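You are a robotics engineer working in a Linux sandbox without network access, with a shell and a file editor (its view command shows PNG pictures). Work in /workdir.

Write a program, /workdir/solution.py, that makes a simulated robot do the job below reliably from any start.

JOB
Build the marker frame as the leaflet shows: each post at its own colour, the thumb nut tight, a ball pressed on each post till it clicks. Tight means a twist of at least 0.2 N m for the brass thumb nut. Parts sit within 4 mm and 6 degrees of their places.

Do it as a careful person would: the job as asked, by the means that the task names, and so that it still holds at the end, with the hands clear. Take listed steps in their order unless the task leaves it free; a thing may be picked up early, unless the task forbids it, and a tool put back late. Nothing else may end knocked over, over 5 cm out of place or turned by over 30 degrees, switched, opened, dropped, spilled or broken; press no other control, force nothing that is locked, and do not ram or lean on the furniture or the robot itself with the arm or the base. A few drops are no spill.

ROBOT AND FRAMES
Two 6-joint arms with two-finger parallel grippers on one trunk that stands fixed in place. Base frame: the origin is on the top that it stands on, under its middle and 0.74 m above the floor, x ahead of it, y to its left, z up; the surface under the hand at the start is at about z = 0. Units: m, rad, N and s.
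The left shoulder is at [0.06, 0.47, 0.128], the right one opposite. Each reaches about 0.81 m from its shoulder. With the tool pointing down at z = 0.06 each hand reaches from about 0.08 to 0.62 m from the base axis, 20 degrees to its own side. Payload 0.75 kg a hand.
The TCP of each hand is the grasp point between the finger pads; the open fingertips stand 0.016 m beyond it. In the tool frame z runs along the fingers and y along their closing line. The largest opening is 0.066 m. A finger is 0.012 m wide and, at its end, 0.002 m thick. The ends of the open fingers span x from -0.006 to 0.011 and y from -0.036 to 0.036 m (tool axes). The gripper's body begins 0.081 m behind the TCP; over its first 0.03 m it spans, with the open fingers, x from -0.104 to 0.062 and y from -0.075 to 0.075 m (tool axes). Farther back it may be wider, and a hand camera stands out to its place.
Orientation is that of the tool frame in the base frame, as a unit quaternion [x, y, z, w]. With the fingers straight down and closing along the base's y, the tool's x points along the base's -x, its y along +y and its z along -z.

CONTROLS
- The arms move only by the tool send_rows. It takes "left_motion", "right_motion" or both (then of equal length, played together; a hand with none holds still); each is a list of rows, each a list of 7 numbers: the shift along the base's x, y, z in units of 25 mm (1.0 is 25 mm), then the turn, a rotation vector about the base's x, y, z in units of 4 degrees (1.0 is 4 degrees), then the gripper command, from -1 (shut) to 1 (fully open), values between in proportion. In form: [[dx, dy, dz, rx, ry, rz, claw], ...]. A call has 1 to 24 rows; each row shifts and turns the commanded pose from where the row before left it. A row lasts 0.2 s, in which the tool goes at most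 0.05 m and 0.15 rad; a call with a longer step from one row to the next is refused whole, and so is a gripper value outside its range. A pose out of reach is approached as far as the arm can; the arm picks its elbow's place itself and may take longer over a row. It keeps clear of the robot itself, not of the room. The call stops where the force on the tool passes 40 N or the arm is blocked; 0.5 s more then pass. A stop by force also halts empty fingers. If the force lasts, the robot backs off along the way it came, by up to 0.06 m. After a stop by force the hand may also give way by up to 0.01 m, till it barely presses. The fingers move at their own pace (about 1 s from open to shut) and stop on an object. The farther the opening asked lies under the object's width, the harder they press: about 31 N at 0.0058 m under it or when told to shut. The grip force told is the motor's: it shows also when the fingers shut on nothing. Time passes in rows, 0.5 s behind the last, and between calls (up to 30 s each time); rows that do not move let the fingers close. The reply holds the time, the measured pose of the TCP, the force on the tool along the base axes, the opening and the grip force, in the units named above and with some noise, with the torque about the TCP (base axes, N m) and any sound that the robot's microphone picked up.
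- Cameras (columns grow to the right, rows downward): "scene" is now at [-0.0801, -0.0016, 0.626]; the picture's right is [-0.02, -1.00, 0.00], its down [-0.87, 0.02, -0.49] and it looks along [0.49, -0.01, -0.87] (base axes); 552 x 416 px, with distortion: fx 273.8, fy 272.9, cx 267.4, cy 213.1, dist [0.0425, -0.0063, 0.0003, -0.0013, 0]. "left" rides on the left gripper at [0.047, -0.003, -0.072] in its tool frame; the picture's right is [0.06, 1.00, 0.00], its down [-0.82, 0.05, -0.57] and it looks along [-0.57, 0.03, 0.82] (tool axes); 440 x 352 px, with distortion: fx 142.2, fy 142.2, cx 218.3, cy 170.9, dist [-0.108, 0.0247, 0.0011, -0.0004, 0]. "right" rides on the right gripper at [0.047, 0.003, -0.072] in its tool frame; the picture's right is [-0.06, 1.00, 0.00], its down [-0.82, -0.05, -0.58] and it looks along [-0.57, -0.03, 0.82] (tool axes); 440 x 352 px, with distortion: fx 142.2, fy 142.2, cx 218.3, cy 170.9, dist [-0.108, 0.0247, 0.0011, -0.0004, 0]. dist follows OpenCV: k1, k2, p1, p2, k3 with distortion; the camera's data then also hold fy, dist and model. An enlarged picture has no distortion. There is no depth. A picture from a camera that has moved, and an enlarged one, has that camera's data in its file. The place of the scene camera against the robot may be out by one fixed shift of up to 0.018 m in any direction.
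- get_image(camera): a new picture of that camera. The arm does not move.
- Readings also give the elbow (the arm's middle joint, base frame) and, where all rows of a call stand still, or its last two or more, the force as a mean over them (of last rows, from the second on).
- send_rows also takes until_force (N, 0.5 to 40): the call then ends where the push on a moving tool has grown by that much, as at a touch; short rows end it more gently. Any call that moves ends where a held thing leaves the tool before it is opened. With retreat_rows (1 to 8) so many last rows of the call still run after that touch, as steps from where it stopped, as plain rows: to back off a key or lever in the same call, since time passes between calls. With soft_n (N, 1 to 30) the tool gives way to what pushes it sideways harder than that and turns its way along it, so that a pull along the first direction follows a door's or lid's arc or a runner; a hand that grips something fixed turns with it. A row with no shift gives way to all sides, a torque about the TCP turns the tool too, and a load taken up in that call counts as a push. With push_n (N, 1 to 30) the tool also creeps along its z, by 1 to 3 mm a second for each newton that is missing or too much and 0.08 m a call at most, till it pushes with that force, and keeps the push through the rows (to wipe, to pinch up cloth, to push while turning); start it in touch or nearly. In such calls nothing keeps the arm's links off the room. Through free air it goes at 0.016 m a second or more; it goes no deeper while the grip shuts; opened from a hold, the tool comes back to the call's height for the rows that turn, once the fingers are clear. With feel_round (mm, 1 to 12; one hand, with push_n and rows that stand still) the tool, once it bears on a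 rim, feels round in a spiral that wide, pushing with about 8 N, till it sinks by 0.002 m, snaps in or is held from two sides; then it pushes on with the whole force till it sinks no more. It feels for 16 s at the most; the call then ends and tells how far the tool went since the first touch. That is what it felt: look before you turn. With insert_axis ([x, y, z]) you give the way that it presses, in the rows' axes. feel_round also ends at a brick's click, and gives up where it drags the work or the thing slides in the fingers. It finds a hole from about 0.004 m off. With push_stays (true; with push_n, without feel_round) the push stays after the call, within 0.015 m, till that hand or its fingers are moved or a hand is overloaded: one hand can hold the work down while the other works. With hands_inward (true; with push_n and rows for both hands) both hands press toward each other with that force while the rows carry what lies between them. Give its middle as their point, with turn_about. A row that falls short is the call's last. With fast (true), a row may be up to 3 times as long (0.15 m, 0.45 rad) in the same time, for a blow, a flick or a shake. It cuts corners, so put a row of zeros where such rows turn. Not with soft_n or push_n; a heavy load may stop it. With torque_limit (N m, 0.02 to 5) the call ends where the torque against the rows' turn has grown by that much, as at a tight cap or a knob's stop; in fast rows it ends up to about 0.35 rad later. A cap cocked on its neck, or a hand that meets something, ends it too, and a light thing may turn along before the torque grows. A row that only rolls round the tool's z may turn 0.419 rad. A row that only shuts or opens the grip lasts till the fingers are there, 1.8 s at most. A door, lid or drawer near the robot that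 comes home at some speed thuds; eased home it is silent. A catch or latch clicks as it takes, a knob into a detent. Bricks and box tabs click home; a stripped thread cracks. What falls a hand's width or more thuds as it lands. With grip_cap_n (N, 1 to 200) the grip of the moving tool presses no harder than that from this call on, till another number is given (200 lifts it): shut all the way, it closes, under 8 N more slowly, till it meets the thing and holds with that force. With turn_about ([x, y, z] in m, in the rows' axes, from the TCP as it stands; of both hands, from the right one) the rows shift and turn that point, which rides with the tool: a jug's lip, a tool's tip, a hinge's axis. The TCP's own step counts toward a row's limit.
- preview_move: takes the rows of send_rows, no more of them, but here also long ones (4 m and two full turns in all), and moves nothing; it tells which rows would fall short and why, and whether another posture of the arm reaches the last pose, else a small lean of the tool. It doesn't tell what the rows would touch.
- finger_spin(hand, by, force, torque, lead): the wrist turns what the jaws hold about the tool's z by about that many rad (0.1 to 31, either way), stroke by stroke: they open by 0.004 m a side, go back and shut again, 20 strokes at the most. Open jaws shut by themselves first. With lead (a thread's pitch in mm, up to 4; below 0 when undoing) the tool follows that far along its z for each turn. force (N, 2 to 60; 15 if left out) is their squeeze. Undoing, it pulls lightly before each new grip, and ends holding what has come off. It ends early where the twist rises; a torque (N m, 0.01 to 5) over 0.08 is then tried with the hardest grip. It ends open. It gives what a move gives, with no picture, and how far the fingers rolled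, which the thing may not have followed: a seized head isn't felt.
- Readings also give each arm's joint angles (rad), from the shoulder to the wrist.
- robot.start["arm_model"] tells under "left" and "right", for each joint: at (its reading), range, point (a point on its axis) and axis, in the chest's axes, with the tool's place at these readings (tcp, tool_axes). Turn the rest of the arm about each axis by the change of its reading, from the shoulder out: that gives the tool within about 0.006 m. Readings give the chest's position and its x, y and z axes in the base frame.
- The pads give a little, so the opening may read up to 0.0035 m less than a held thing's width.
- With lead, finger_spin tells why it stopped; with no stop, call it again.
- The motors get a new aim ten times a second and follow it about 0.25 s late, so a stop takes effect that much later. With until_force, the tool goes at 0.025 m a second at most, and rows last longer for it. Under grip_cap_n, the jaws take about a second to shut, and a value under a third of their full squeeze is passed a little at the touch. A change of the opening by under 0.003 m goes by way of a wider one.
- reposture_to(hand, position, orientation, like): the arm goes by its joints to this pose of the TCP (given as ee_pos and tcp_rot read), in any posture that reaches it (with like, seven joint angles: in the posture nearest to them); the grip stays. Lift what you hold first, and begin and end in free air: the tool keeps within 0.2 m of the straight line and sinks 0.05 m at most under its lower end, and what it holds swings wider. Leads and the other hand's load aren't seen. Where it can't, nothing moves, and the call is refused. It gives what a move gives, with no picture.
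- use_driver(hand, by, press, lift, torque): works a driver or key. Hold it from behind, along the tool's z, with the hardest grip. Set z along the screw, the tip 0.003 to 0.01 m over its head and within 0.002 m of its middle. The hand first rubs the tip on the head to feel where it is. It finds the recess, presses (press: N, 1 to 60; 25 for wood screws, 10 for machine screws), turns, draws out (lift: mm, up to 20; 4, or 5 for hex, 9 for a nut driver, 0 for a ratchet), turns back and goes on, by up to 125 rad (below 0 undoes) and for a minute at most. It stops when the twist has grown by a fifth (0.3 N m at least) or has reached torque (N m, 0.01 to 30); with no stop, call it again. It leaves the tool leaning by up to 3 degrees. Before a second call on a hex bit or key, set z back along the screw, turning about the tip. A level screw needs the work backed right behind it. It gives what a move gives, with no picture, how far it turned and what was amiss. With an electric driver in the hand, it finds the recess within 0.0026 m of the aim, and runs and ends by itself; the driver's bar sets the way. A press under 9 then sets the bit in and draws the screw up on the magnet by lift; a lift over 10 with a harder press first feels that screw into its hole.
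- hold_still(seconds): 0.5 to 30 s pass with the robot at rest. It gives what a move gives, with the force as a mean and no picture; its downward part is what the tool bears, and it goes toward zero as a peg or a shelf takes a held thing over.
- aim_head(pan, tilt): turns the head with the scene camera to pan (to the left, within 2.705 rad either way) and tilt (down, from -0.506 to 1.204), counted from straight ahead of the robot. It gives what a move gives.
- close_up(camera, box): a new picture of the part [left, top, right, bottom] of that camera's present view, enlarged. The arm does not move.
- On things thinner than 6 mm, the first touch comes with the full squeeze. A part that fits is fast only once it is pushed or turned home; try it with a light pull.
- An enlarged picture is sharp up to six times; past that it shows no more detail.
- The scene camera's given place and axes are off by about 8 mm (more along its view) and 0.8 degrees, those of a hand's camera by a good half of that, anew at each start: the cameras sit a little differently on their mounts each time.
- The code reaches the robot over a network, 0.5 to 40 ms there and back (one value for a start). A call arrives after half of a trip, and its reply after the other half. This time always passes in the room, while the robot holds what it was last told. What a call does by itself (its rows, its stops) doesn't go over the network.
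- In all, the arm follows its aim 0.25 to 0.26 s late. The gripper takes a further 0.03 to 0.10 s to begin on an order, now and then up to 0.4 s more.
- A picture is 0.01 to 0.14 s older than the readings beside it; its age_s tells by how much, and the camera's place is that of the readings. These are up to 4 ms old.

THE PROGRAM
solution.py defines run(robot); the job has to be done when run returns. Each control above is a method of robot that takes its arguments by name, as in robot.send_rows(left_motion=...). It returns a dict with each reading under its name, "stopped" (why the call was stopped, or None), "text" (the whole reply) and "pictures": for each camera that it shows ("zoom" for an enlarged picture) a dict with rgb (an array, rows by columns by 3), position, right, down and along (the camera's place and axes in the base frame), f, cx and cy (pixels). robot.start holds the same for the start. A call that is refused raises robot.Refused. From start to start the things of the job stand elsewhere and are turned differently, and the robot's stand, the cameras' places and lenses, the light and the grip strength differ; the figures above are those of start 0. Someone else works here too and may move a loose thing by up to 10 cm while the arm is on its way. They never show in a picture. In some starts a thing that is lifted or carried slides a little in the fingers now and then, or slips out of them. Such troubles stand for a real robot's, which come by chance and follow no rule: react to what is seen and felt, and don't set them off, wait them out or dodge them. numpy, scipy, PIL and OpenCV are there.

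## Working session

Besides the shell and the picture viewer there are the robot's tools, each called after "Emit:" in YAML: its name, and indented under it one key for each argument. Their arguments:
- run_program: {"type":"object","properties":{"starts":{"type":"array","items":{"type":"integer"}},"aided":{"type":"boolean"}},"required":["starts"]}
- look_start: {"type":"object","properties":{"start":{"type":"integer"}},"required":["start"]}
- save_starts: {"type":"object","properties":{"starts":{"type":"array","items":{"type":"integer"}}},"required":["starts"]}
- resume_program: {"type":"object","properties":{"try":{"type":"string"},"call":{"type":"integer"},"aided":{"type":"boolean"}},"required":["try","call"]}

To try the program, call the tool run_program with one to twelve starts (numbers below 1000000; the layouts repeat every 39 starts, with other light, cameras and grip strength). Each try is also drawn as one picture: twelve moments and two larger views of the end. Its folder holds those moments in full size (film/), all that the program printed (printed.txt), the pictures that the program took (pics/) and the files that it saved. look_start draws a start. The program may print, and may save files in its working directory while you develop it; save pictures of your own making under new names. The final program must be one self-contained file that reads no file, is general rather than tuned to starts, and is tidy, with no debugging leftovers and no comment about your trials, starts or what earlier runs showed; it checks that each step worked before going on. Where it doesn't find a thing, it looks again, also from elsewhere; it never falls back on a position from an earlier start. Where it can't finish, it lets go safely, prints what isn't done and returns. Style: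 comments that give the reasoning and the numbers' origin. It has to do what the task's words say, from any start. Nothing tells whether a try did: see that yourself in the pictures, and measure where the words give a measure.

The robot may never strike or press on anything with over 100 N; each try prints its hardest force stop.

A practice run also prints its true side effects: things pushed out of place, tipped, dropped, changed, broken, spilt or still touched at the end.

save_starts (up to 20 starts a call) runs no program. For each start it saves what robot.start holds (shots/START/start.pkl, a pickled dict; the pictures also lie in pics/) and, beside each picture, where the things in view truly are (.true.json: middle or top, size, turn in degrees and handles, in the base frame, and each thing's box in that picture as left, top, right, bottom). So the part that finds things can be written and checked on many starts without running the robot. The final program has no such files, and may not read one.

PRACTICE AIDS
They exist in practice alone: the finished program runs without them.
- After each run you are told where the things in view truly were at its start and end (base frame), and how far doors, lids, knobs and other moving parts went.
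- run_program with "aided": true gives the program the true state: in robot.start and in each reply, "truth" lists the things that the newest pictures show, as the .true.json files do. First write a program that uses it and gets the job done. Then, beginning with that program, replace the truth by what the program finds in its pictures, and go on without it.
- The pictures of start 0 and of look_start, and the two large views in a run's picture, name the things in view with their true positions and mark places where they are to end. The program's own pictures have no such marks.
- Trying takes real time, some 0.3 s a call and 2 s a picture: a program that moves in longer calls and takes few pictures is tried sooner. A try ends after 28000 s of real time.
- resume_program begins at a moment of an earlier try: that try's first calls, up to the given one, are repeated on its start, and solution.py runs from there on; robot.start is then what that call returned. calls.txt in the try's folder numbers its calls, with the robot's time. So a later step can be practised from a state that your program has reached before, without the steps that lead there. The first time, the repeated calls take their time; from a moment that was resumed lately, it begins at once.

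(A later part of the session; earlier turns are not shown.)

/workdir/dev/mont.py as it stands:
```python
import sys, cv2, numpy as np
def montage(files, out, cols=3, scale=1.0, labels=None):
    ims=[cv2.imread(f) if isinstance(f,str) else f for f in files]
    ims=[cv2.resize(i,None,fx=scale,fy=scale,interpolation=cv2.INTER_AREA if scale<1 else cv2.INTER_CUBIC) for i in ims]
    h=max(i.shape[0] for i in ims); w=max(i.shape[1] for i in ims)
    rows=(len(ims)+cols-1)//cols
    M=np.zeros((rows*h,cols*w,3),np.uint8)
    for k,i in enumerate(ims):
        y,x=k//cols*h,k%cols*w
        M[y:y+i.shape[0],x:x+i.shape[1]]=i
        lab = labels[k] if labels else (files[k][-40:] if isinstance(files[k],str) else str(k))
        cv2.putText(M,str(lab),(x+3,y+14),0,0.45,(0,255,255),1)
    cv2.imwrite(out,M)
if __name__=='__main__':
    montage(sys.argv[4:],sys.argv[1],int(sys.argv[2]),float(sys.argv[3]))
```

View /tmp/m.png

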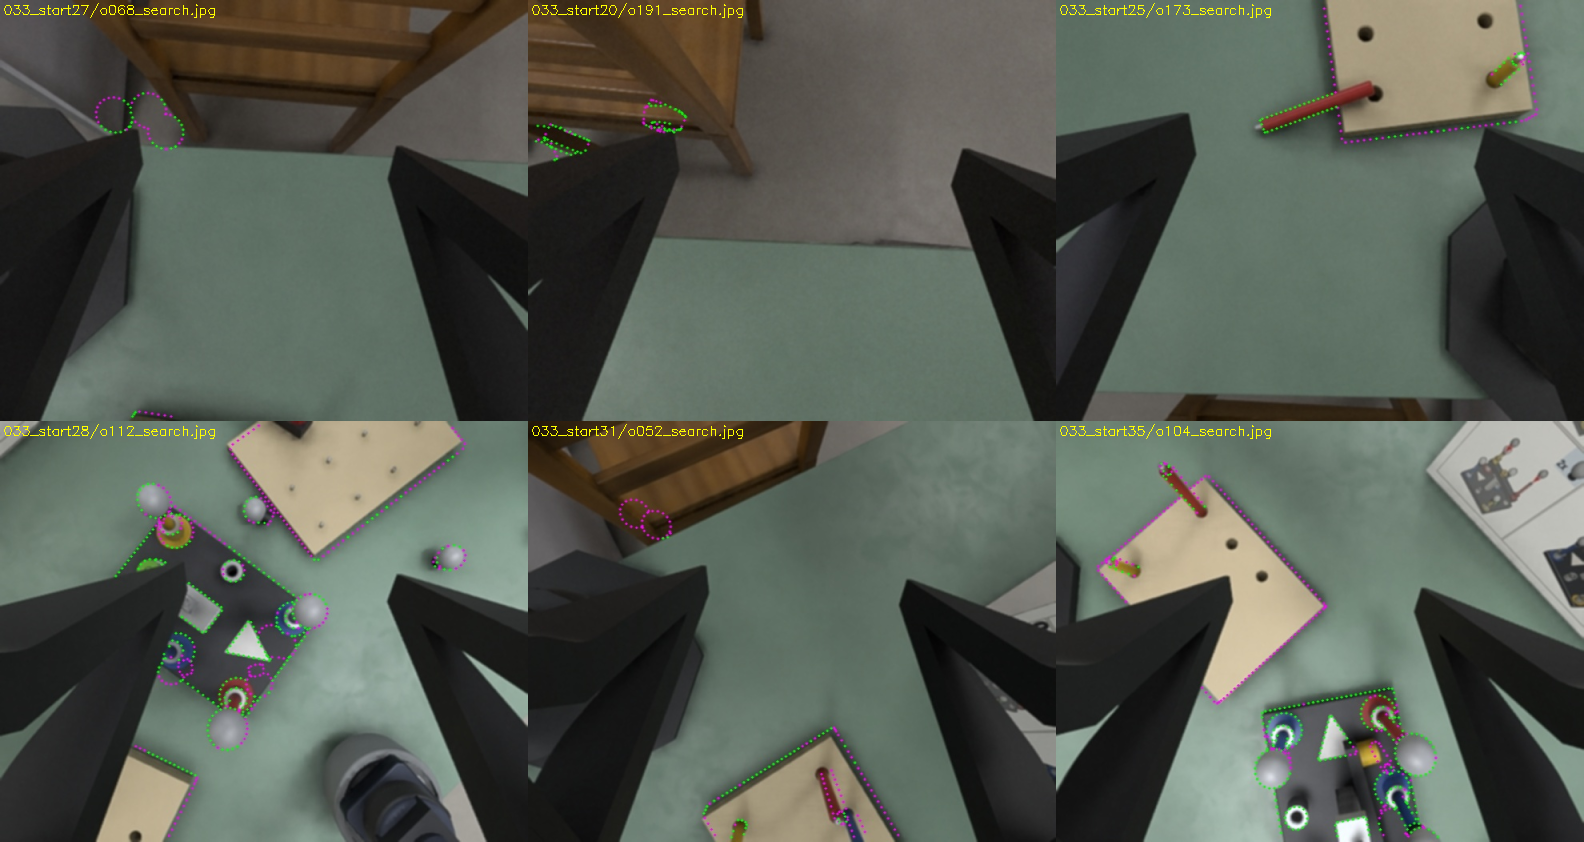

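```bash
cd /workdir/runs; sed -n '/FAULT drop red/,$p' 033_start25/log.txt | grep -E 'PLAN|held|check_hold|mouth|home|PRINT' | cut -c1-135 | head -36; echo ...;  sed -n '/1290 #1028/,$p' 033_start37/log.txt | grep -E 'PLAN|held|check_hold|mouth|home|PRINT|sight_seat' | cut -c1-135 | head -44
```

```text
1149 #975  PRINT Setback: the fingers have lost the red
1149 #975  PRINT Setback: a move of the left arm was refused: row 1 steps farther than a row can; nothing moved
1197 #1010  PLAN red post at (96, 0) mm on the bar left cost 12.9 red[306 349   5] t90 lean 78 
1220 #1025  check_hold red[304 351  32] t74 sup 0.91 n 68 [-0.1  0.2 -1.  -0.4  1.5  0.2] o176
1220 #1025  held w 8.7 27.2 [-0.3 -0.  -1.2 -0.   0.3  0. ]
1229 #1032  check_hold red[440  69 147] t1 sup 0.84 n 57 [-0.4 -1.  -0.5  1.5 -0.6 -0. ] o177
1234 #1039  mouth [ 0.5 -0.5 18.1 -0.1 -0.2 -0. ] 5.0
1239 #1041  home False [ 0.6 -1.3 17.9 -0.7  0.2  0. ]
1243 #1047  check_hold red[437  70 149] t3 sup 0.86 n 59 [-0.6 -0.6 -0.3  2.3  0.8 -0. ] o182
1252 #1058  mouth [ 1.1 -0.4 17.3 -0.  -0.3 -0. ] 2.9
1257 #1060  home False [ 0.4 -1.2 16.3 -0.8  0.3  0. ]
1262 #1066  check_hold red[438  71 146] t1 sup 0.90 n 65 [ 0.2 -0.7 -0.1  0.3 -1.6 -0. ] o187
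1267 #1073  mouth [-0.1  0.5 17.7 -0.2  0.   0. ] 5.2
1275 #1076  home False [-0.2 -1.6  6.5 -1.   0.4  0. ]
1281 #1084  check_hold red[437  63 152] t15 sup 0.90 n 62 [ -1.6  -7.9   1.2 -14.7   3.9   0.1] o192
1286 #1090  mouth [ 0.5 -1.2 17.2  0.1 -0.4 -0. ] 2.3
1291 #1092  home False [ 2.  -3.  17.2 -0.9 -0.2 -0. ]
1295 #1098  check_hold red[439  77 151] t9 sup 0.94 n 67 [ 1.2  5.   1.3  8.6 -2.7 -0. ] o197
1301 #1105  mouth [ 1.7  0.3 18.  -0.1 -0.4 -0. ] 6.2
1306 #1107  home False [ 1.4 -0.2 17.7 -0.6  0.2  0. ]
1310 #1113  check_hold red[437  68 149] t3 sup 0.86 n 60 [-0.7 -3.  -0.5 -2.7  0.6  0. ] o202
1316 #1121  mouth [-0.8  0.4 17.7 -0.2 -0.3 -0. ] 5.0
1324 #1124  home False [-0.5 -2.3  6.4 -1.2 -0.2  0. ]
1329 #1128  PRINT Setback: the red does not go in
1348 #1149  check_hold red[439  75 151] t1 sup 0.80 n 55 [-0.3 -0.6  5.3  0.6  0.1 -0. ] o208
1353 #1155  mouth [ 0.4  0.4 20.2 -0.1  0.   0. ] 7.2
1358 #1157  home False [ 0.6  0.1 15.8 -0.5  0.4  0. ]
1362 #1163  check_hold red[434  71 143] t12 sup 0.83 n 59 [ -1.8  -3.8  -4.6 -10.9   5.5   0.2] o213
1368 #1170  mouth [ 0.4 -0.6 17.7  0.2 -0.1 -0. ] 2.7
1373 #1172  home False [ 1.4 -2.4 16.9 -0.9 -0.1 -0. ]
1377 #1178  check_hold red[438  73 148] t1 sup 0.91 n 64 [ 0.5 -0.4 -0.3 -0.8 -0.9 -0. ] o218
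1386 #1190  mouth [ 0.1 -0.1 17.1 -0.3  0.1 -0. ] 3.3
1392 #1192  home False [ 1.1 -1.  16.9 -1.1  0.4 -0. ]
1396 #1198  check_hold red[440  76 149] t3 sup 0.91 n 64 [ 1.2  2.5  0.9  2.6 -1.5 -0. ] o223
1401 #1205  mouth [-0.2 -1.  17.  -0.3 -0.2 -0. ] 5.0
1409 #1208  home False [-1.  -3.   5.8 -0.9  0.4  0. ]
...
1294 #1031  PRINT Setback: the fingers have lost the red
1303 #1042  PLAN red post at (96, 0) mm on the bar left cost 9.6 red[387 158   5] t90 lean 65 
1327 #1059  check_hold red[390 157  29] t79 sup 0.89 n 74 [ 0.5  0.2  1.   6.1 -0.3  0.2] o177
1327 #1059  held w 8.6 33.3 [ 0.5 -0.5 -0.4  0.1 -6.1 -0.2]
1336 #1065  check_hold red[249 131 147] t0 sup 0.89 n 64 [ 0.3  0.1  0.1 -0.2  0.4 -0. ] o178
1336 #1065  sight_seat plate[336  95   0] t1 sup 0.82 n 657 [-0.5 -0.7  0.  -0.4  0.4 -0.1] o179
1339 #1069  sight_seat plate[336  95   0] t0 sup 0.84 n 785 [ 0.1  0.5  0.2  0.2 -0.   0. ] o181
1344 #1075  mouth [ 0.9  0.2 14.4  0.2  0.  -0. ] 1.2
1352 #1078  home False [ 0.7 -0.3  6.4  0.6 -0.2 -0. ]
1357 #1084  check_hold red[247 131 149] t4 sup 0.90 n 66 [-2.2 -1.2  1.  -1.6  3.  -0. ] o183
1357 #1084  sight_seat plate[336  95   0] t1 sup 0.83 n 655 [-0.1 -0.3 -0.3 -0.1  0.1 -0. ] o184
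1360 #1089  sight_seat plate[335  95   0] t1 sup 0.82 n 744 [-0.1  0.2 -0.   0.   0.   0.1] o186
1366 #1096  mouth [ 0.   0.1 18.2  0.2 -0.3  0. ] 7.6
1371 #1098  home False [ 0.6 -0.7 18.2  0.3 -0.5  0. ]
1376 #1104  check_hold red[245 131 150] t3 sup 0.88 n 64 [-2.2 -0.8  0.7 -0.8  2.4 -0. ] o188
1376 #1104  sight_seat plate[336  95   0] t1 sup 0.81 n 602 [ 0.3  0.   0.1  0.  -0.   0. ] o189
1382 #1113  sight_seat plate[335  95   0] t1 sup 0.80 n 686 [-0.6 -0.2 -0.1  0.   0.1 -0.1] o191
1385 #1115  mouth [ 1.  -1.2 25.7 -0.5 -0.8  0. ] 18.8
1390 #1117  home False [-0.   0.3 25.8  0.  -0.4  0. ]
1394 #1123  check_hold red[248 133 149] t0 sup 0.84 n 62 [ 0.7  0.1 -0.1 -0.  -0.8  0. ] o193
1394 #1123  sight_seat plate[336  95   0] t1 sup 0.78 n 550 [ 0.4  0.2  0.2 -0.1  0.   0.1] o194
1401 #1132  sight_seat plate[335  95   0] t1 sup 0.80 n 693 [-0.2 -0.1 -0.1  0.1 -0.1 -0.1] o196
1404 #1134  mouth [ 1.  -0.8 25.6 -0.7 -0.6  0. ] 18.8
1409 #1136  home False [-0.6 -0.1 25.2 -0.2  0.   0. ]
1412 #1142  check_hold red[248 133 148] t1 sup 0.82 n 61 [ 0.6  0.3  0.4  0.6 -1.1  0. ] o198
1412 #1142  sight_seat plate[336  95   0] t1 sup 0.80 n 564 [ 0.3  0.1  0.  -0.1 -0.   0.1] o199
1416 #1147  sight_seat plate[336  95   0] t1 sup 0.81 n 714 [-0.1 -0.1  0.   0.   0.   0. ] o201
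1420 #1150  mouth [ 1.1 -1.3 25.6 -0.6 -1.4  0. ] 20.8
1425 #1152  home False [ 0.7 -0.4 25.6 -0.2 -0.7  0. ]
1429 #1158  check_hold red[249 133 149] t1 sup 0.84 n 62 [ 0.6  0.2 -0.   0.2 -0.7  0. ] o203
1429 #1158  sight_seat plate[336  95   0] t1 sup 0.78 n 562 [-0.1 -0.2  0.1 -0.  -0.  -0.1] o204
1432 #1163  sight_seat plate[336  95   0] t1 sup 0.81 n 725 [ 0.1  0.1 -0.1  0.  -0.1 -0.1] o206
1438 #1170  mouth [-0.6 -1.7 18.7  0.2 -0.1 -0. ] 10.3
1443 #1172  home False [-0.1 -1.4 18.9  0.3 -0.2 -0. ]
1447 #1175  PRINT Setback: the red does not go in
1460 #1189  check_hold red[119 253  25] t62 sup 0.89 n 74 [ 0.1  0.2 -1.1 -0.8 -0.4 -0.3] o209
1492 #1213  PLAN red post at (96, 0) mm on the bar left cost 16.3 red[139 176   5] t91 lean -79 
1514 #1231  check_hold red[136 172  28] t91 sup 0.89 n 81 [-0.1  0.8  0.5  0.   0.   0.9] o214
1514 #1231  held w 8.6 33.3 [ 2.3  0.2  1.  -0.2  0.5 -0.8]
1523 #1237  check_hold red[250 131 150] t0 sup 0.92 n 77 [-0.  -0.2 -0.1 -0.3  0.1  0. ] o215
1523 #1237  sight_seat plate[336  95  -1] t0 sup 0.42 n 222 [-0.1  0.2 -1.4 -0.1  0.3 -0.3] o216
1523 #1237  PRINT Setback: the plate is not where it was seen
1537 #1250  check_hold red[247 135 147] t1 sup 0.95 n 78 [-0.  -0.2 -0.3 -0.3 -0.3 -0. ] o218
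1537 #1250  sight_seat plate[336  95  -1] t0 sup 0.42 n 229 [ 0.1 -0.  -1.4 -0.3  0.1 -0.4] o219
```

```bash
cd /workdir/runs; sed -n '/1275 #1201/,$p' 033_start31/log.txt | grep -E 'survey|^.{11} o' | cut -c1-170 | head -4;  grep -B3 -A1 'no ball lies' 033_start36/log.txt | cut -c1-210 | head -12; grep -B2 'no red lies' 033_start38/log.txt | cut -c1-230 | head -3;  grep -B2 'no bar lies' 033_start34/log.txt | cut -c1-230 | head -3; grep -A8 'FAULT drop bar' 033_start3[45]/log.txt | grep ' o[0-9]*$' | cut -c1-60; grep -B3 -A6 'ball lies otherwise' 033_start27/log.txt | cut -c1-200
```

```text
1290 #1222  survey plate[177  12   0] t0 tray[ 269 -232    0] t0 rack[173 208   0] t0 ball[249 -82  12] t125 ball[ 164 -306   12] t77
1290 #1222  o194
1359 #1278  survey plate[177  12   0] t0 tray[ 269 -232    0] t0 rack[174 208   0] t0 ball[ 164 -306   12] t77 ball[249 -82  12] t125
1359 #1278  o204
1457 #1195  home True [ 1.2  0.2 -1.   0.5 -0.2 -0. ]
1467 #1209  survey plate[257  37   0] t0 tray[ 309 -235    0] t0 rack[234 278   0] t0 ball[ 458 -616   11] t72
1467 #1209  o217
1467 #1209  PRINT Setback: no ball lies so that a hand can bring it to its place
1467 #1219  survey plate[257  37   0] t0 tray[ 309 -235    0] t0 rack[234 278   0] t0 ball[ 458 -616   11] t72
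1467 #1219  o218
1467 #1219  PRINT Setback: no ball lies so that a hand can bring it to its place
1467 #1229  survey plate[257  37   0] t0 tray[ 309 -235    0] t0 rack[234 278   0] t0 ball[ 458 -616   11] t72
--
1535 #1265  found  o226
1546 #1271  found  o227
1561 #1278  found ball[310   3  25] t72 o228
1357 #1156  found  o187
1372 #1163  found red[265  69  18] t90 o188
1386 #1167  PRINT Setback: no red lies so that a hand can bring it to its place
 929 #778  found  o110
 936 #783  found bar[348 -66  -6] t31 ball[154   0  25] t72 o111
 950 #787  PRINT Setback: no bar lies so that a hand can bring it to its place
033_start34/log.txt- 803 #720  o099
033_start34/log.txt- 814 #724  found  o100
033_start34/log.txt- 827 #729  found  o101
033_start34/log.txt- 843 #736  found  o102
033_start35/log.txt- 751 #656  o096
033_start35/log.txt- 759 #659  found  o097
033_start35/log.txt- 771 #664  found  o098
033_start35/log.txt- 786 #672  found  o099
033_start35/log.txt- 799 #678  found  o100
033_start35/log.txt- 811 #683  found  o101
1285 #1098  o192
1285 #1098  PLAN ball on the yellow post at (-58, 0) mm on the bar right cost 2.9 ball[ 147 -196   12] t72 lean 34 
1302 #1104  take ball[ 145 -194   17] t0 sup 0.99 n 76 [-2.2  1.9  5.1  0.  72.   0. ] o193
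1302 #1104  PRINT Setback: the ball lies otherwise than it seemed from afar
1317 #1118  survey plate[319  19   0] t0 tray[ 283 -225    0] t0 rack[224 254   0] t0 ball[ 441 -610   18] t2 ball[ 145 -194   17] t0
1317 #1118  o194
1317 #1118  PLAN ball on the yellow post at (-58, 0) mm on the bar right cost 1.3 ball[ 145 -194   17] t0 lean 12 
1334 #1126  take ball[ 146 -194   17] t0 sup 0.87 n 61 [ 1.2  0.2 -0.4  0.   0.   0. ] o195
1337 #1129  take ball[ 146 -194   18] t1 sup 0.88 n 146 [-0.2  0.1  0.6  0.3 -0.9 -0. ] o196
1337 #1129  same sup 0.90 n 88
```

```bash
cd /workdir/runs; python3 ../dev/mont.py /tmp/m.png 2 0.5 033_start31/o194*.jpg 033_start36/o217*.jpg 033_start34/o099*.jpg 033_start35/o096*.jpg; grep -E 'PLAN|found [a-z]*\[|FAULT drop' 033_start36/log.txt | tail -9 | cut -c1-170
```

```text
1412 #1165  PLAN ball on the red post at (96, 0) mm on the bar right cost 1.7 ball[ 159 -303   17] t1 lean 22 
1561 #1278  found ball[310   3  25] t72 o228
1663 #1340  found ball[257 -38  26] t72 ball[318   8  30] t0 o238
1675 #1343  PLAN ball on the yellow post at (-58, 0) mm on the bar right cost 3.0 ball[318   8  30] t0 lean 32 
1700 #1363  PLAN ball on the yellow post at (-58, 0) mm on the bar right cost 11.1 ball[ 429 -618   18] t0 lean 12 via ball[102   0  17] t0
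1796 #1421  found ball[274 -21  31] t0 o250
1805 #1423  PLAN ball on the yellow post at (-58, 0) mm on the bar right cost 5.8 ball[274 -21  31] t0 lean 42 
1942 #1507  found ball[260 -35  30] t1 ball[311   3  25] t100 o264
1954 #1520  PLAN ball on the yellow post at (-58, 0) mm on the bar right cost 4.3 ball[  90 -199   12] t73 lean 34 
```

View /tmp/m.png

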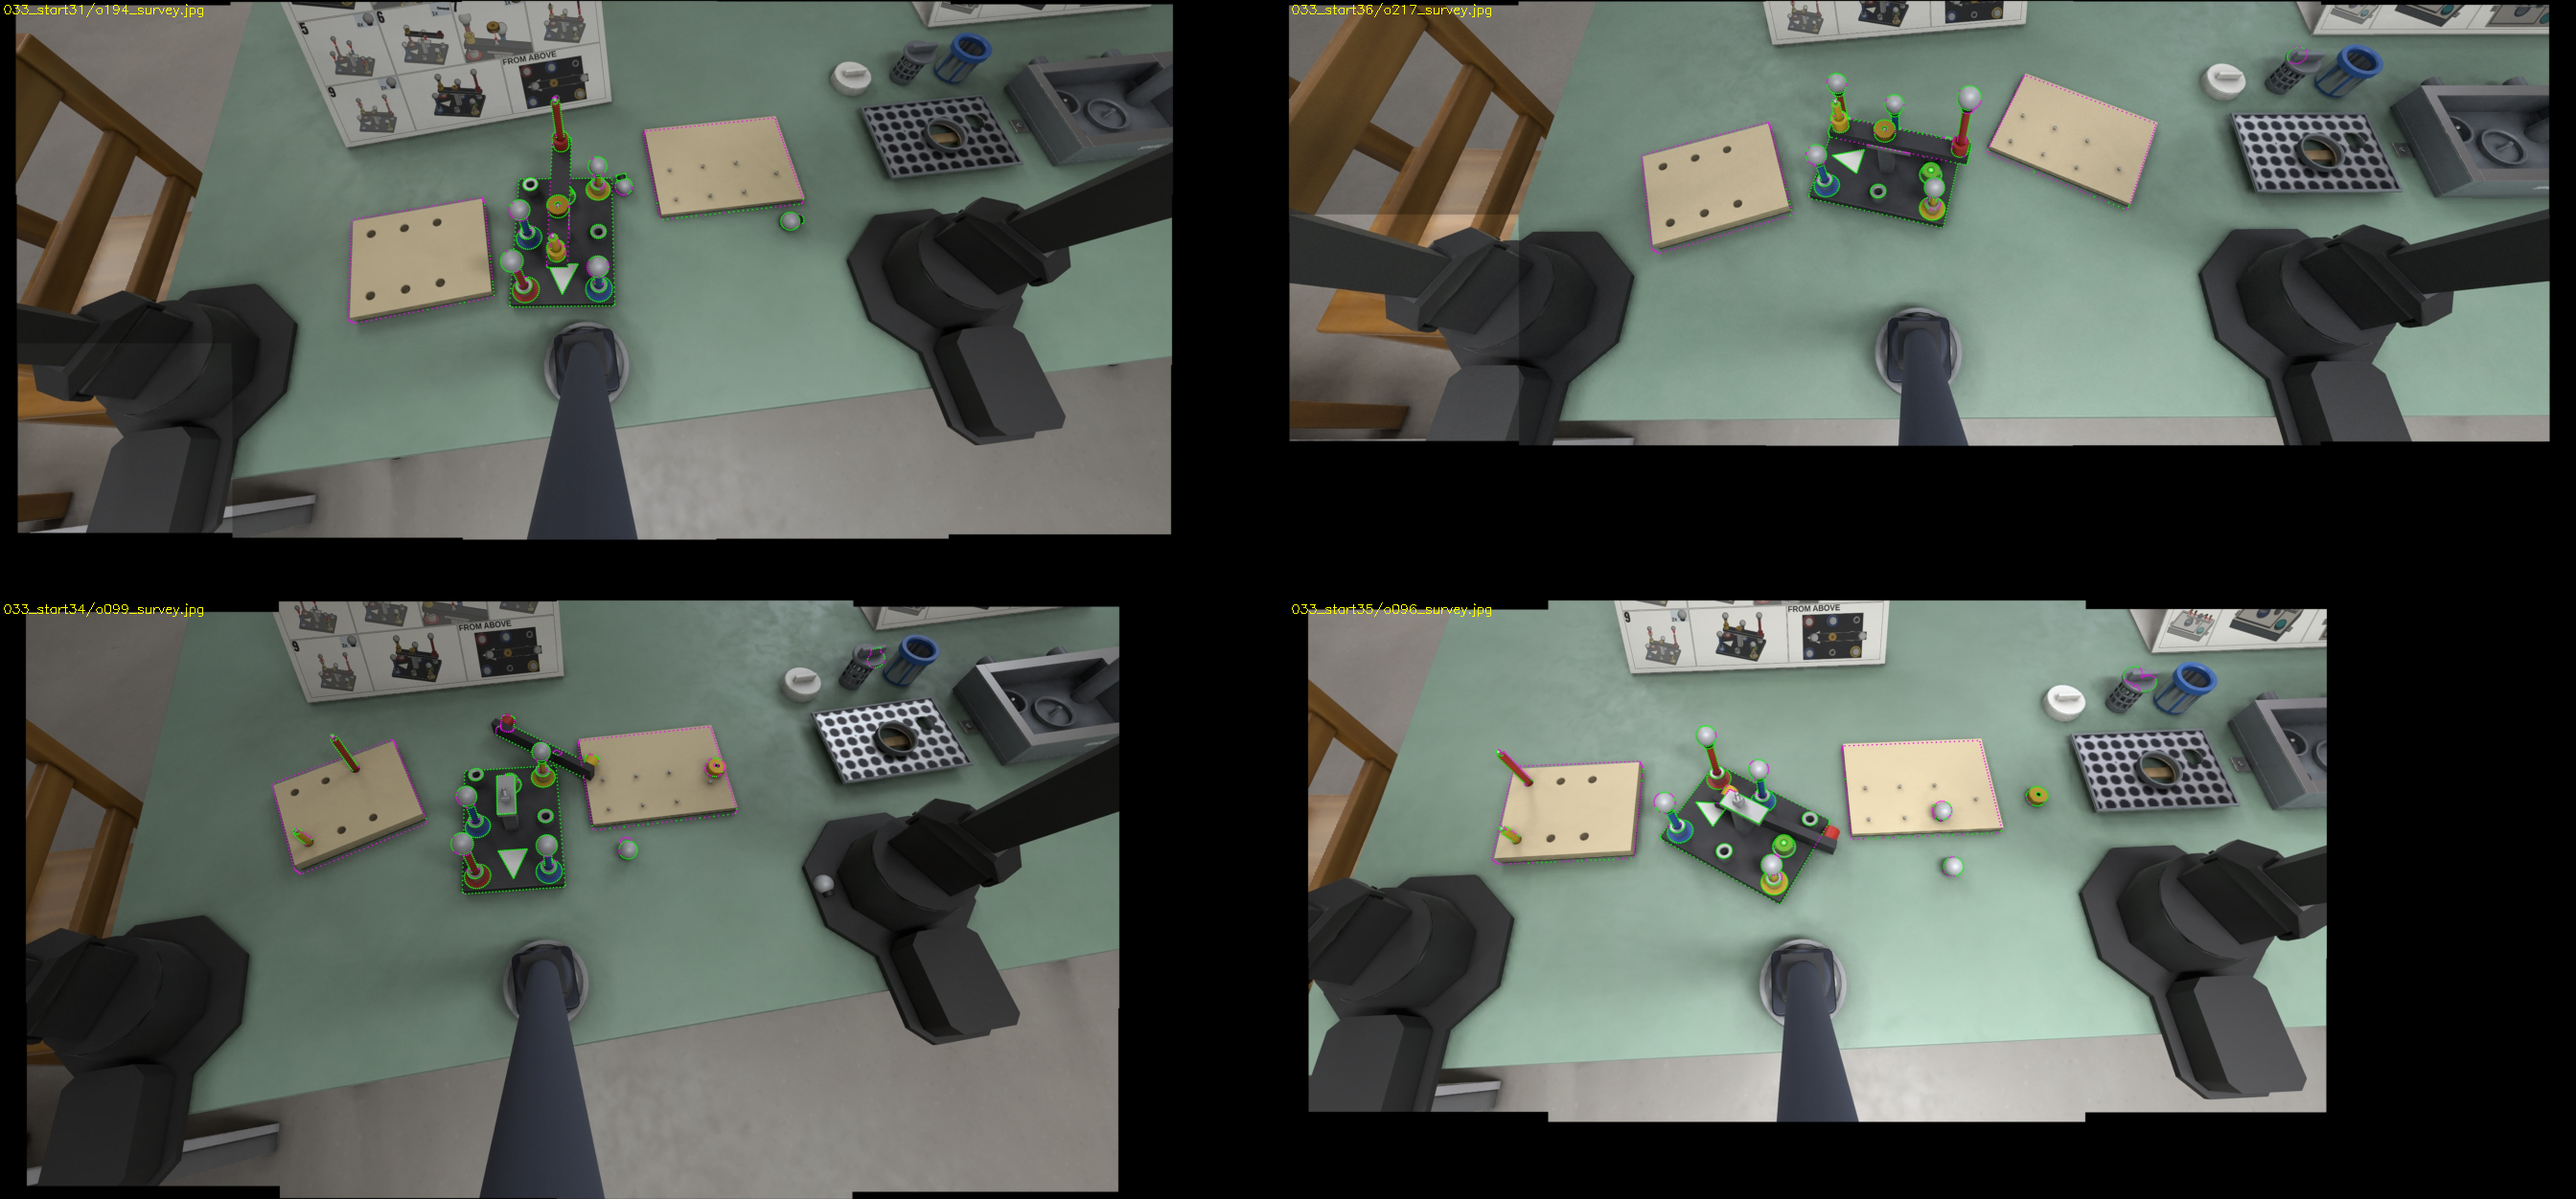

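```bash
cd /workdir/runs; ls 033_start36/pics | sed -n '100,112p'; cat 033_start36/pics/$(ls 033_start36/pics | grep zoom.json | sed -n 60p); ls 033_start36/pics | wc -l; grep -c close_up 033_start36/calls.txt; grep -c get_image 033_start36/calls.txt; ls 033_start36/pics | sed 's/[0-9]*_//' | sort | uniq -c; ls 033_start36/pics | sort -n | tail -2
```

```text
092_zoom.png
093_zoom.json
093_zoom.png
094_zoom.json
094_zoom.png
095_zoom.json
095_zoom.png
096_zoom.json
096_zoom.png
097_zoom.json
097_zoom.png
098_zoom.json
098_zoom.png
{"position": [0.2426, 0.0856, 0.2189], "right": [0.8628, 0.5028, -0.052], "down": [0.4471, -0.7109, 0.5429], "along": [0.2361, -0.4916, -0.8382], "f": 184.1, "cx": 206.5, "cy": 251.4, "age_s": 0.028}1150
571
1
      1 left.json
      1 left.png
      1 right.json
      1 right.png
      2 scene.json
      2 scene.png
    571 zoom.json
    571 zoom.png
1633_zoom.json
1633_zoom.png
```

```bash
cd /workdir && ls && wc -l src/*.py && cat dev/mk.sh && cat src/a_geometry.py src/b_models.py
```

```text
dev
pics
runs
shots
solution.py
src
src_014
src_024
src_028
src_032
start0
view
  292 src/a_geometry.py
  105 src/b_models.py
  262 src/c_vision.py
  178 src/d_arm.py
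  342 src/e_planning.py
   61 src/f_calibration.py
  282 src/g_survey.py
  460 src/h_job.py
    6 src/z_main.py
 1988 total
#!/bin/bash
# usage: mk.sh [tail files]  -> concatenates src into solution.py
cd /workdir
cat src/[a-y]*.py ${@:-src/z_main.py} > solution.py
python3 -c "import ast;ast.parse(open('/workdir/solution.py').read())"
import collections
import contextlib
import copy
import functools
import itertools

import cv2
import numpy as np
from scipy.optimize import least_squares
from scipy.spatial.transform import Rotation

MM = 0.001
DEG = np.pi / 180
EX, EY, EZ = np.eye(3)
CUBE = np.array(list(itertools.product((-1, 1), repeat=3)))


# ---------------------------------------------------------------- rigid poses

def rot(vector):
    return cv2.Rodrigues(np.asarray(vector, float))[0]


def rotvec(matrix):
    return Rotation.from_matrix(matrix[:3, :3]).as_rotvec()


def pose(place=(0, 0, 0), turn=None):
    out = np.eye(4)
    out[:3, 3] = place
    if turn is not None:
        out[:3, :3] = turn
    return out


def inv(frame):
    return pose(-frame[:3, 3] @ frame[:3, :3], frame[:3, :3].T)


def apply(frame, points):
    return np.asarray(points) @ frame[:3, :3].T + frame[:3, 3]


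def norm(vectors):
    return np.sqrt(np.sum(np.square(vectors), axis=-1))


def unit(vectors):
    return vectors / np.maximum(norm(vectors), 1e-12)[..., None]


def shifted(frame, by):
    return pose(frame[:3, 3] + by, frame[:3, :3])


def nudged(frame, step):
    """The frame shifted by step[:3] and turned about its own origin by step[3:]."""
    return pose(frame[:3, 3] + step[:3], rot(step[3:]) @ frame[:3, :3])


def gap(frame, goal):
    """The step with which nudged() takes frame to goal."""
    return np.r_[goal[:3, 3] - frame[:3, 3], rotvec(goal[:3, :3] @ frame[:3, :3].T)]


def turned(frame, vector, about):
    turn = rot(vector)
    return pose(about - turn @ about, turn) @ frame


def swing(start, end):
    """The rotation vector of the shortest turn from one direction to another."""
    axis = np.cross(start, end)
    if norm(axis) < 1e-9:
        return np.zeros(3) if start @ end > 0 else np.pi * unit(np.cross(start, [0.6, 0.8, 0]))
    return unit(axis) * np.arctan2(norm(axis), start @ end)


def standing(place, axis=EZ):
    return pose(place, rot(swing(EZ, axis)))


def tilt(frame):
    return np.arccos(np.clip(frame[2, 2], -1, 1))


def flat(frame):
    """The frame laid on the table."""
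    return pose(frame[:3, 3] * [1, 1, 0], rot(swing(frame[:3, 2], EZ)) @ frame[:3, :3])


def heading(angle):
    return np.array([np.cos(angle), np.sin(angle), 0.0])


def pointing_down(place, yaw, lean=0.0):
    """A tool pose with the fingers down; a positive lean lowers the camera's side."""
    return pose(place, rot(EZ * yaw) @ np.diag([-1.0, 1.0, -1.0]) @ rot(-EY * lean))


# --------------------------------------------------------------------- solids
# Things are modelled as a few solids each. A solid has corners that span it, and
# tells where rays hit it (what hides what, and how high it is) and its edges as
# seen from an eye: points, tangents and the direction that leads off it.

def circle(centre, radius, step, across=(EX, EY)):
    count = int(np.clip(2 * np.pi * radius / step, 8, 90))
    angle = np.arange(count)[:, None] * 2 * np.pi / count
    out = np.cos(angle) * across[0] + np.sin(angle) * across[1]
    along = np.cos(angle) * across[1] - np.sin(angle) * across[0]
    return np.hstack([centre + radius * out, along, out])


def line(start, end, out, step):
    count = int(np.clip(norm(end - start) / step, 1, 30))
    share = (np.arange(count)[:, None] + 0.5) / count
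    rest = np.tile(np.r_[unit(end - start), out], (count, 1))
    return np.hstack([start + share * (end - start), rest])


class Cylinder:
    """Upright in its thing's frame, sizes in mm. `traced` names the edges to fit."""

    def __init__(self, colour, radius, low, high, at=(0, 0), traced="outline", bore=0.0):
        self.colour, self.traced = colour, traced
        self.radius, self.bore, self.half = radius * MM, bore * MM, (high - low) / 2 * MM
        self.centre = np.array([*at, (low + high) / 2]) * MM
        rim = circle(self.centre, self.radius, 0.39 * self.radius)[:, :3]
        self.corners = np.vstack([rim + self.half * EZ, rim - self.half * EZ])

    def hit(self, eye, rays):
        eye = eye - self.centre
        a = np.maximum(rays[:, 0] ** 2 + rays[:, 1] ** 2, 1e-12)
        b = rays[:, :2] @ eye[:2]
        square = b * b - a * (eye[:2] @ eye[:2] - self.radius ** 2)
        root = np.sqrt(np.maximum(square, 0))
        caps = (np.array([[-self.half], [self.half]]) - eye[2]) / (rays[:, 2] + 1e-12)
        near = np.maximum((-b - root) / a, caps.min(0))
        far = np.minimum((-b + root) / a, caps.max(0))
        return np.where((square > 0) & (near <= far) & (far > 0), near, np.inf)

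    def edges(self, eye, step):
        eye = eye - self.centre
        for sign in (1, -1):
            middle = self.centre + sign * self.half * EZ
            facing = sign * eye[2] > self.half
            if facing and self.bore:
                yield "hole", circle(middle, self.bore, step)
            rim = circle(middle, self.radius, step)
            # A rim is outline where just one of the cap and the wall faces the eye.
            wall = rim[:, 6:8] @ eye[:2] > self.radius
            shown = {"outline": wall != facing, "wall": wall, "cap": np.full(len(rim), facing)}
            yield self.colour, rim[shown[self.traced]]
        away = norm(eye[:2])
        if self.traced != "cap" and away > self.radius * 1.05:
            for sign in (1, -1):
                out = heading(np.arctan2(eye[1], eye[0]) + sign * np.arccos(self.radius / away))
                middle, half = self.centre + out * self.radius, self.half * EZ
                yield self.colour, line(middle - half, middle + half, out, step * norm(eye) / away)


class Sphere:
    def __init__(self, colour, radius):
        self.colour, self.traced = colour, "outline"
        self.radius, self.centre = radius * MM, np.zeros(3)
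        self.corners = self.radius * unit(np.array(list(itertools.product(range(-2, 3), repeat=3))))

    def hit(self, eye, rays):
        b = rays @ eye
        square = b * b - (eye @ eye - self.radius ** 2)
        return np.where((square > 0) & (b < 0), -b - np.sqrt(np.abs(square)), np.inf)

    def edges(self, eye, step):
        share = min((self.radius / norm(eye)) ** 2, 0.99)
        first = unit(np.cross(eye, [0.6, 0.8, 0.01]))
        across = first, np.cross(unit(eye), first)
        yield self.colour, circle(eye * share, self.radius * np.sqrt(1 - share), step, across)


class Prism:
    """The convex solid between two polygons with matching corners, in mm."""

    def __init__(self, colour, base, cap, traced="outline"):
        self.colour, self.traced = colour, traced
        self.corners = np.array([*base, *cap], float) * MM
        self.centre = self.corners.mean(0)
        n = len(base)
        faces = [list(range(n, 2 * n)), list(range(n))]
        faces += [[i, (i + 1) % n, n + (i + 1) % n, n + i] for i in range(n)]
        middles = np.array([self.corners[face].mean(0) for face in faces])
        normals = np.array([np.linalg.svd(self.corners[face] - middle)[2][2]
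                            for face, middle in zip(faces, middles)])
        self.normals = normals * np.sign(np.sum(normals * (middles - self.centre), 1))[:, None]
        self.offsets = np.sum(self.normals * middles, 1)
        self.seams = [(i, j, *sorted(set(faces[i]) & set(faces[j])))
                      for i, j in itertools.combinations(range(n + 2), 2)
                      if len(set(faces[i]) & set(faces[j])) == 2]

    def hit(self, eye, rays):
        slope = rays @ self.normals.T + 1e-12
        reach = (self.offsets - self.normals @ eye) / slope
        near = np.where(slope < 0, reach, -np.inf).max(1)
        far = np.where(slope > 0, reach, np.inf).min(1)
        return np.where((near <= far) & (far > 0), near, np.inf)

    def edges(self, eye, step):
        facing = self.normals @ eye > self.offsets
        for i, j, a, b in self.seams:
            if (i == 0 and facing[0]) if self.traced == "cap" else facing[i] != facing[j]:
                seen, other = (i, j) if facing[i] else (j, i)
                out = unit(np.cross(self.corners[b] - self.corners[a], self.normals[seen]))
                out *= np.sign(out @ self.normals[other])
                yield self.colour, line(self.corners[a], self.corners[b], out, step)


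def slab(colour, outline, low, high, traced="outline"):
    return Prism(colour, [(*p, low) for p in outline], [(*p, high) for p in outline], traced)


def box(colour, x, y, z, traced="outline"):
    return slab(colour, [(x[0], y[0]), (x[1], y[0]), (x[1], y[1]), (x[0], y[1])], *z, traced)


def carried(frame, edge):
    """An edge's points and its two directions, taken out of a frame."""
    return (edge.reshape(-1, 3, 3) @ frame[:3, :3].T).reshape(-1, 9) + np.r_[frame[:3, 3], [0] * 6]


class Placed:
    """A solid with a pose of its own in its thing's frame, as a part has on the plate."""

    def __init__(self, solid, frame):
        self.solid, self.frame, self.back = solid, frame, inv(frame)
        self.colour, self.traced = solid.colour, solid.traced
        self.centre, self.corners = apply(frame, solid.centre), apply(frame, solid.corners)

    def hit(self, eye, rays):
        return self.solid.hit(apply(self.back, eye), rays @ self.frame[:3, :3])

    def edges(self, eye, step):
        for colour, edge in self.solid.edges(apply(self.back, eye), step):
            yield colour, carried(self.frame, edge)


class Thing:
    def __init__(self, kind, solids, frame):
        self.kind, self.solids, self.frame = kind, solids, frame

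    @property
    def place(self):
        return self.frame[:3, 3]

    @property
    def axis(self):
        return self.frame[:3, 2]

    def at(self, frame):
        return Thing(self.kind, self.solids, frame)

    def toward(self, frame):
        """The part at another pose. All but the bar are round, and keep their spin."""
        if self.kind != "bar":
            frame = pose(frame[:3, 3], rot(swing(self.axis, frame[:3, 2])) @ self.frame[:3, :3])
        return self.at(frame)

    @property
    def corners(self):
        return apply(self.frame, np.vstack([solid.corners for solid in self.solids]))

    @property
    def top(self):
        return self.corners[:, 2].max()

    @property
    def footing(self):
        """The spot under its main solid, at the height of its underside."""
        return np.r_[apply(self.frame, self.solids[0].centre)[:2], self.corners[:, 2].min()]

    def resting(self, spot):
        return self.at(shifted(self.frame, spot - self.footing))

    def bounds(self, margin=0):
        """The corners of its bounding box, grown by `margin` mm."""
        corners = np.vstack([solid.corners for solid in self.solids])
        corners = np.where(CUBE < 0, corners.min(0), corners.max(0))
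        return apply(self.frame, corners + CUBE * margin * MM)

    def hit(self, eye, rays):
        eye, rays = apply(inv(self.frame), eye), rays @ self.frame[:3, :3]
        return np.min([solid.hit(eye, rays) for solid in self.solids], axis=0)


# ------------------------------------------------------------------ the parts
# Sizes in mm, measured by fitting these same models to close-ups. Each part's
# z is up in the finished frame. The plate's x points away from its arrow.

PLATE_TOP, SOCKET_DEPTH, HEAD_TOP, BAR_THICKNESS, STUD_TOP = 14, 18, 84, 12, 109
PLATE_SOCKETS = [("red", (-75, 48)), ("blue", (0, 48)), ("yellow", (75, -48)),
                 ("blue", (-75, -48)), (None, (75, 48)), (None, (0, -48))]
BAR_SOCKETS = [("yellow", (-58.2, 0)), ("red", (95.8, 0))]
RING_AT = (62, 0)
THREAD = 6  # the nut slides down the stud's tip to this height over the bar; the pitch is 1 mm
POST_LENGTHS = {"yellow": 45, "blue": 65, "red": 85}  # up to the shoulder under the pin
PIN_LENGTH, BALL_RADIUS, STEM_END = 7, 12.5, 17.5

# "varied" is bright metal or a through hole: it may look lighter or darker than what is around.
SOLIDS = {
    "plate": [
        box("dark", (-95, 95), (-68, 68), (3.9, 13)),  # on feet; its edges are rounded
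        *(Cylinder("light", 10.37, 13, PLATE_TOP + SOCKET_DEPTH, at, "cap")
          for _, at in PLATE_SOCKETS),
        *(Cylinder(paint, 17.5, 13, 14.35, at, "cap") for paint, at in PLATE_SOCKETS if paint),
        slab("light", [(-82.65, 0), (-39.8, -20.35), (-39.8, 20.35)], 13, 14.6, "cap"),
        Cylinder("light", 15.5, 13, 18.7, RING_AT, "cap"),
        box("light", (-10, 10), (-10, 10), (13, 78), None),
        box("light", (-21.75, 35.9), (-11.9, 11.9), (77, HEAD_TOP - 0.25), "cap"),
        box("light", (-5, 5), (-5, 5), (HEAD_TOP, HEAD_TOP + 10), None),
        Cylinder("light", 3, HEAD_TOP, STUD_TOP, traced=None)],
    "bar": [
        box("dark", (-71, 108.4), (-11.9, 11.9), (0, BAR_THICKNESS)),
        box("varied", (-5.75, 5.75), (-5.75, 5.75), (6, BAR_THICKNESS + 0.05), "cap"),
        *(Cylinder(paint, 10.3, BAR_THICKNESS, BAR_THICKNESS + SOCKET_DEPTH, at)
          for paint, at in BAR_SOCKETS)],
    "level": [Cylinder("green", 11.9, 0.5, 17.5), Cylinder("light", 3, 17, 18.1, traced="cap")],
    "nut": [Cylinder("brass", 13, 4, 14, bore=3.4), Cylinder("varied", 7.9, 0, 4, traced="wall", bore=3.4)],
    "ball": [Sphere("grey", BALL_RADIUS), Cylinder("black", 7, -STEM_END, -10.4)],
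    **{paint: [Cylinder(paint, 5, 0, length),
               Cylinder("varied", 2.5, length, length + PIN_LENGTH)]
       for paint, length in POST_LENGTHS.items()},
}


def part(kind, frame):
    return Thing(kind, SOLIDS[kind], frame)


def fingers(opening):
    """Both fingers in the tool's frame: a tapering tip on a thick shank."""
    solids, half = [], opening / 2 / MM
    for side in (1, -1):
        def section(x, y, z):
            return [(x[i], side * (half + y[j]), z) for i, j in ((0, 0), (1, 0), (1, 1), (0, 1))]
        waist = section((-13.35, 14.46), (3.17, 16.46), -16)
        solids += [Prism("dark", section((-1.72, 8.32), (-0.08, 1.5), 16), waist),
                   Prism("dark", waist, section((-26, 26), (3.17, 22), -50), None)]
    return Thing("fingers", solids, pose())


def robot_body(shoulders):
    """The head's mast, which leans back, and the arms' bases."""
    square = np.array([(26, 26, 80), (-26, 26, 80), (-26, -26, 80), (26, -26, 80)])
    mast = [Cylinder("light", 52, 0, 30), box("dark", (-36, 36), (-36, 36), (30, 80)),
            Prism("dark", square, square + (-90, 0, 320))]
    base = [Cylinder("dark", 112, 0, 20), Cylinder("dark", 65, 20, 150)]
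    return [Thing("mast", mast, pose()),
            *(Thing("base", base, pose(shoulder * [1, 1, 0])) for shoulder in shoulders)]


# The tilts, in degrees, at which a loose part can rest. A ball stays put at any
# tilt from where its stem touches the table.
RESTS = {"level": (0, 90, 180), "nut": (0, 90, 180), "ball": (0, 72, 100, 125, 150, 180),
         "bar": (0,), **{paint: (0, 90) for paint in POST_LENGTHS}}
RACK_TOP, RACK_HOLES, TRAY_TOP = 18, 14, 10

# A part's width across the jaws and the spots in its frame at which it may be
# pinched (mm), and the hand's lean that gives the camera the best sight of it.
Grip = collections.namedtuple("Grip", "width spots lean")
GRIPS = {"level": Grip(24, [(0, 0, 14), (0, 0, 9)], 10),
         "ball": Grip(25, [(0, 0, 0)], 20),
         "nut": Grip(26, [(0, 0, 9), (0, 0, 6)], 0),
         "bar": Grip(24, [(x, 0, 8) for x in (19, 44, -6, 66, -28)], 5),  # it balances at 19
         **{paint: Grip(10, [(0, 0, 32)], 10) for paint in POST_LENGTHS}}

Step = collections.namedtuple("Step", "name kind seat depth")


def leaflet():
    """The steps in the leaflet's order: the part, its seat on the plate, and how deep it goes in."""
    def step(name, kind, at, height, depth):
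        return Step(name, kind, np.array([*at, height]) * MM, depth * MM)

    def posts_and_balls(where, sockets, floor):
        names = [f"{paint} post at ({x:.0f}, {y:.0f}) mm on the {where}" for paint, (x, y) in sockets]
        for name, (paint, at) in zip(names, sockets):
            yield step(name, paint, at, floor, SOCKET_DEPTH)
        for name, (paint, at) in zip(names, sockets):
            yield step("ball on the " + name, "ball", at,
                       floor + POST_LENGTHS[paint] + STEM_END, PIN_LENGTH)

    bar_top = HEAD_TOP + BAR_THICKNESS
    return [step("bubble level", "level", RING_AT, PLATE_TOP, 4.7),
            *posts_and_balls("plate", PLATE_SOCKETS[:4], PLATE_TOP),
            step("cross bar", "bar", (0, 0), HEAD_TOP, STUD_TOP - HEAD_TOP),
            step("thumb nut", "nut", (0, 0), bar_top, STUD_TOP - bar_top),
            *posts_and_balls("bar", BAR_SOCKETS[::-1], bar_top)]
```

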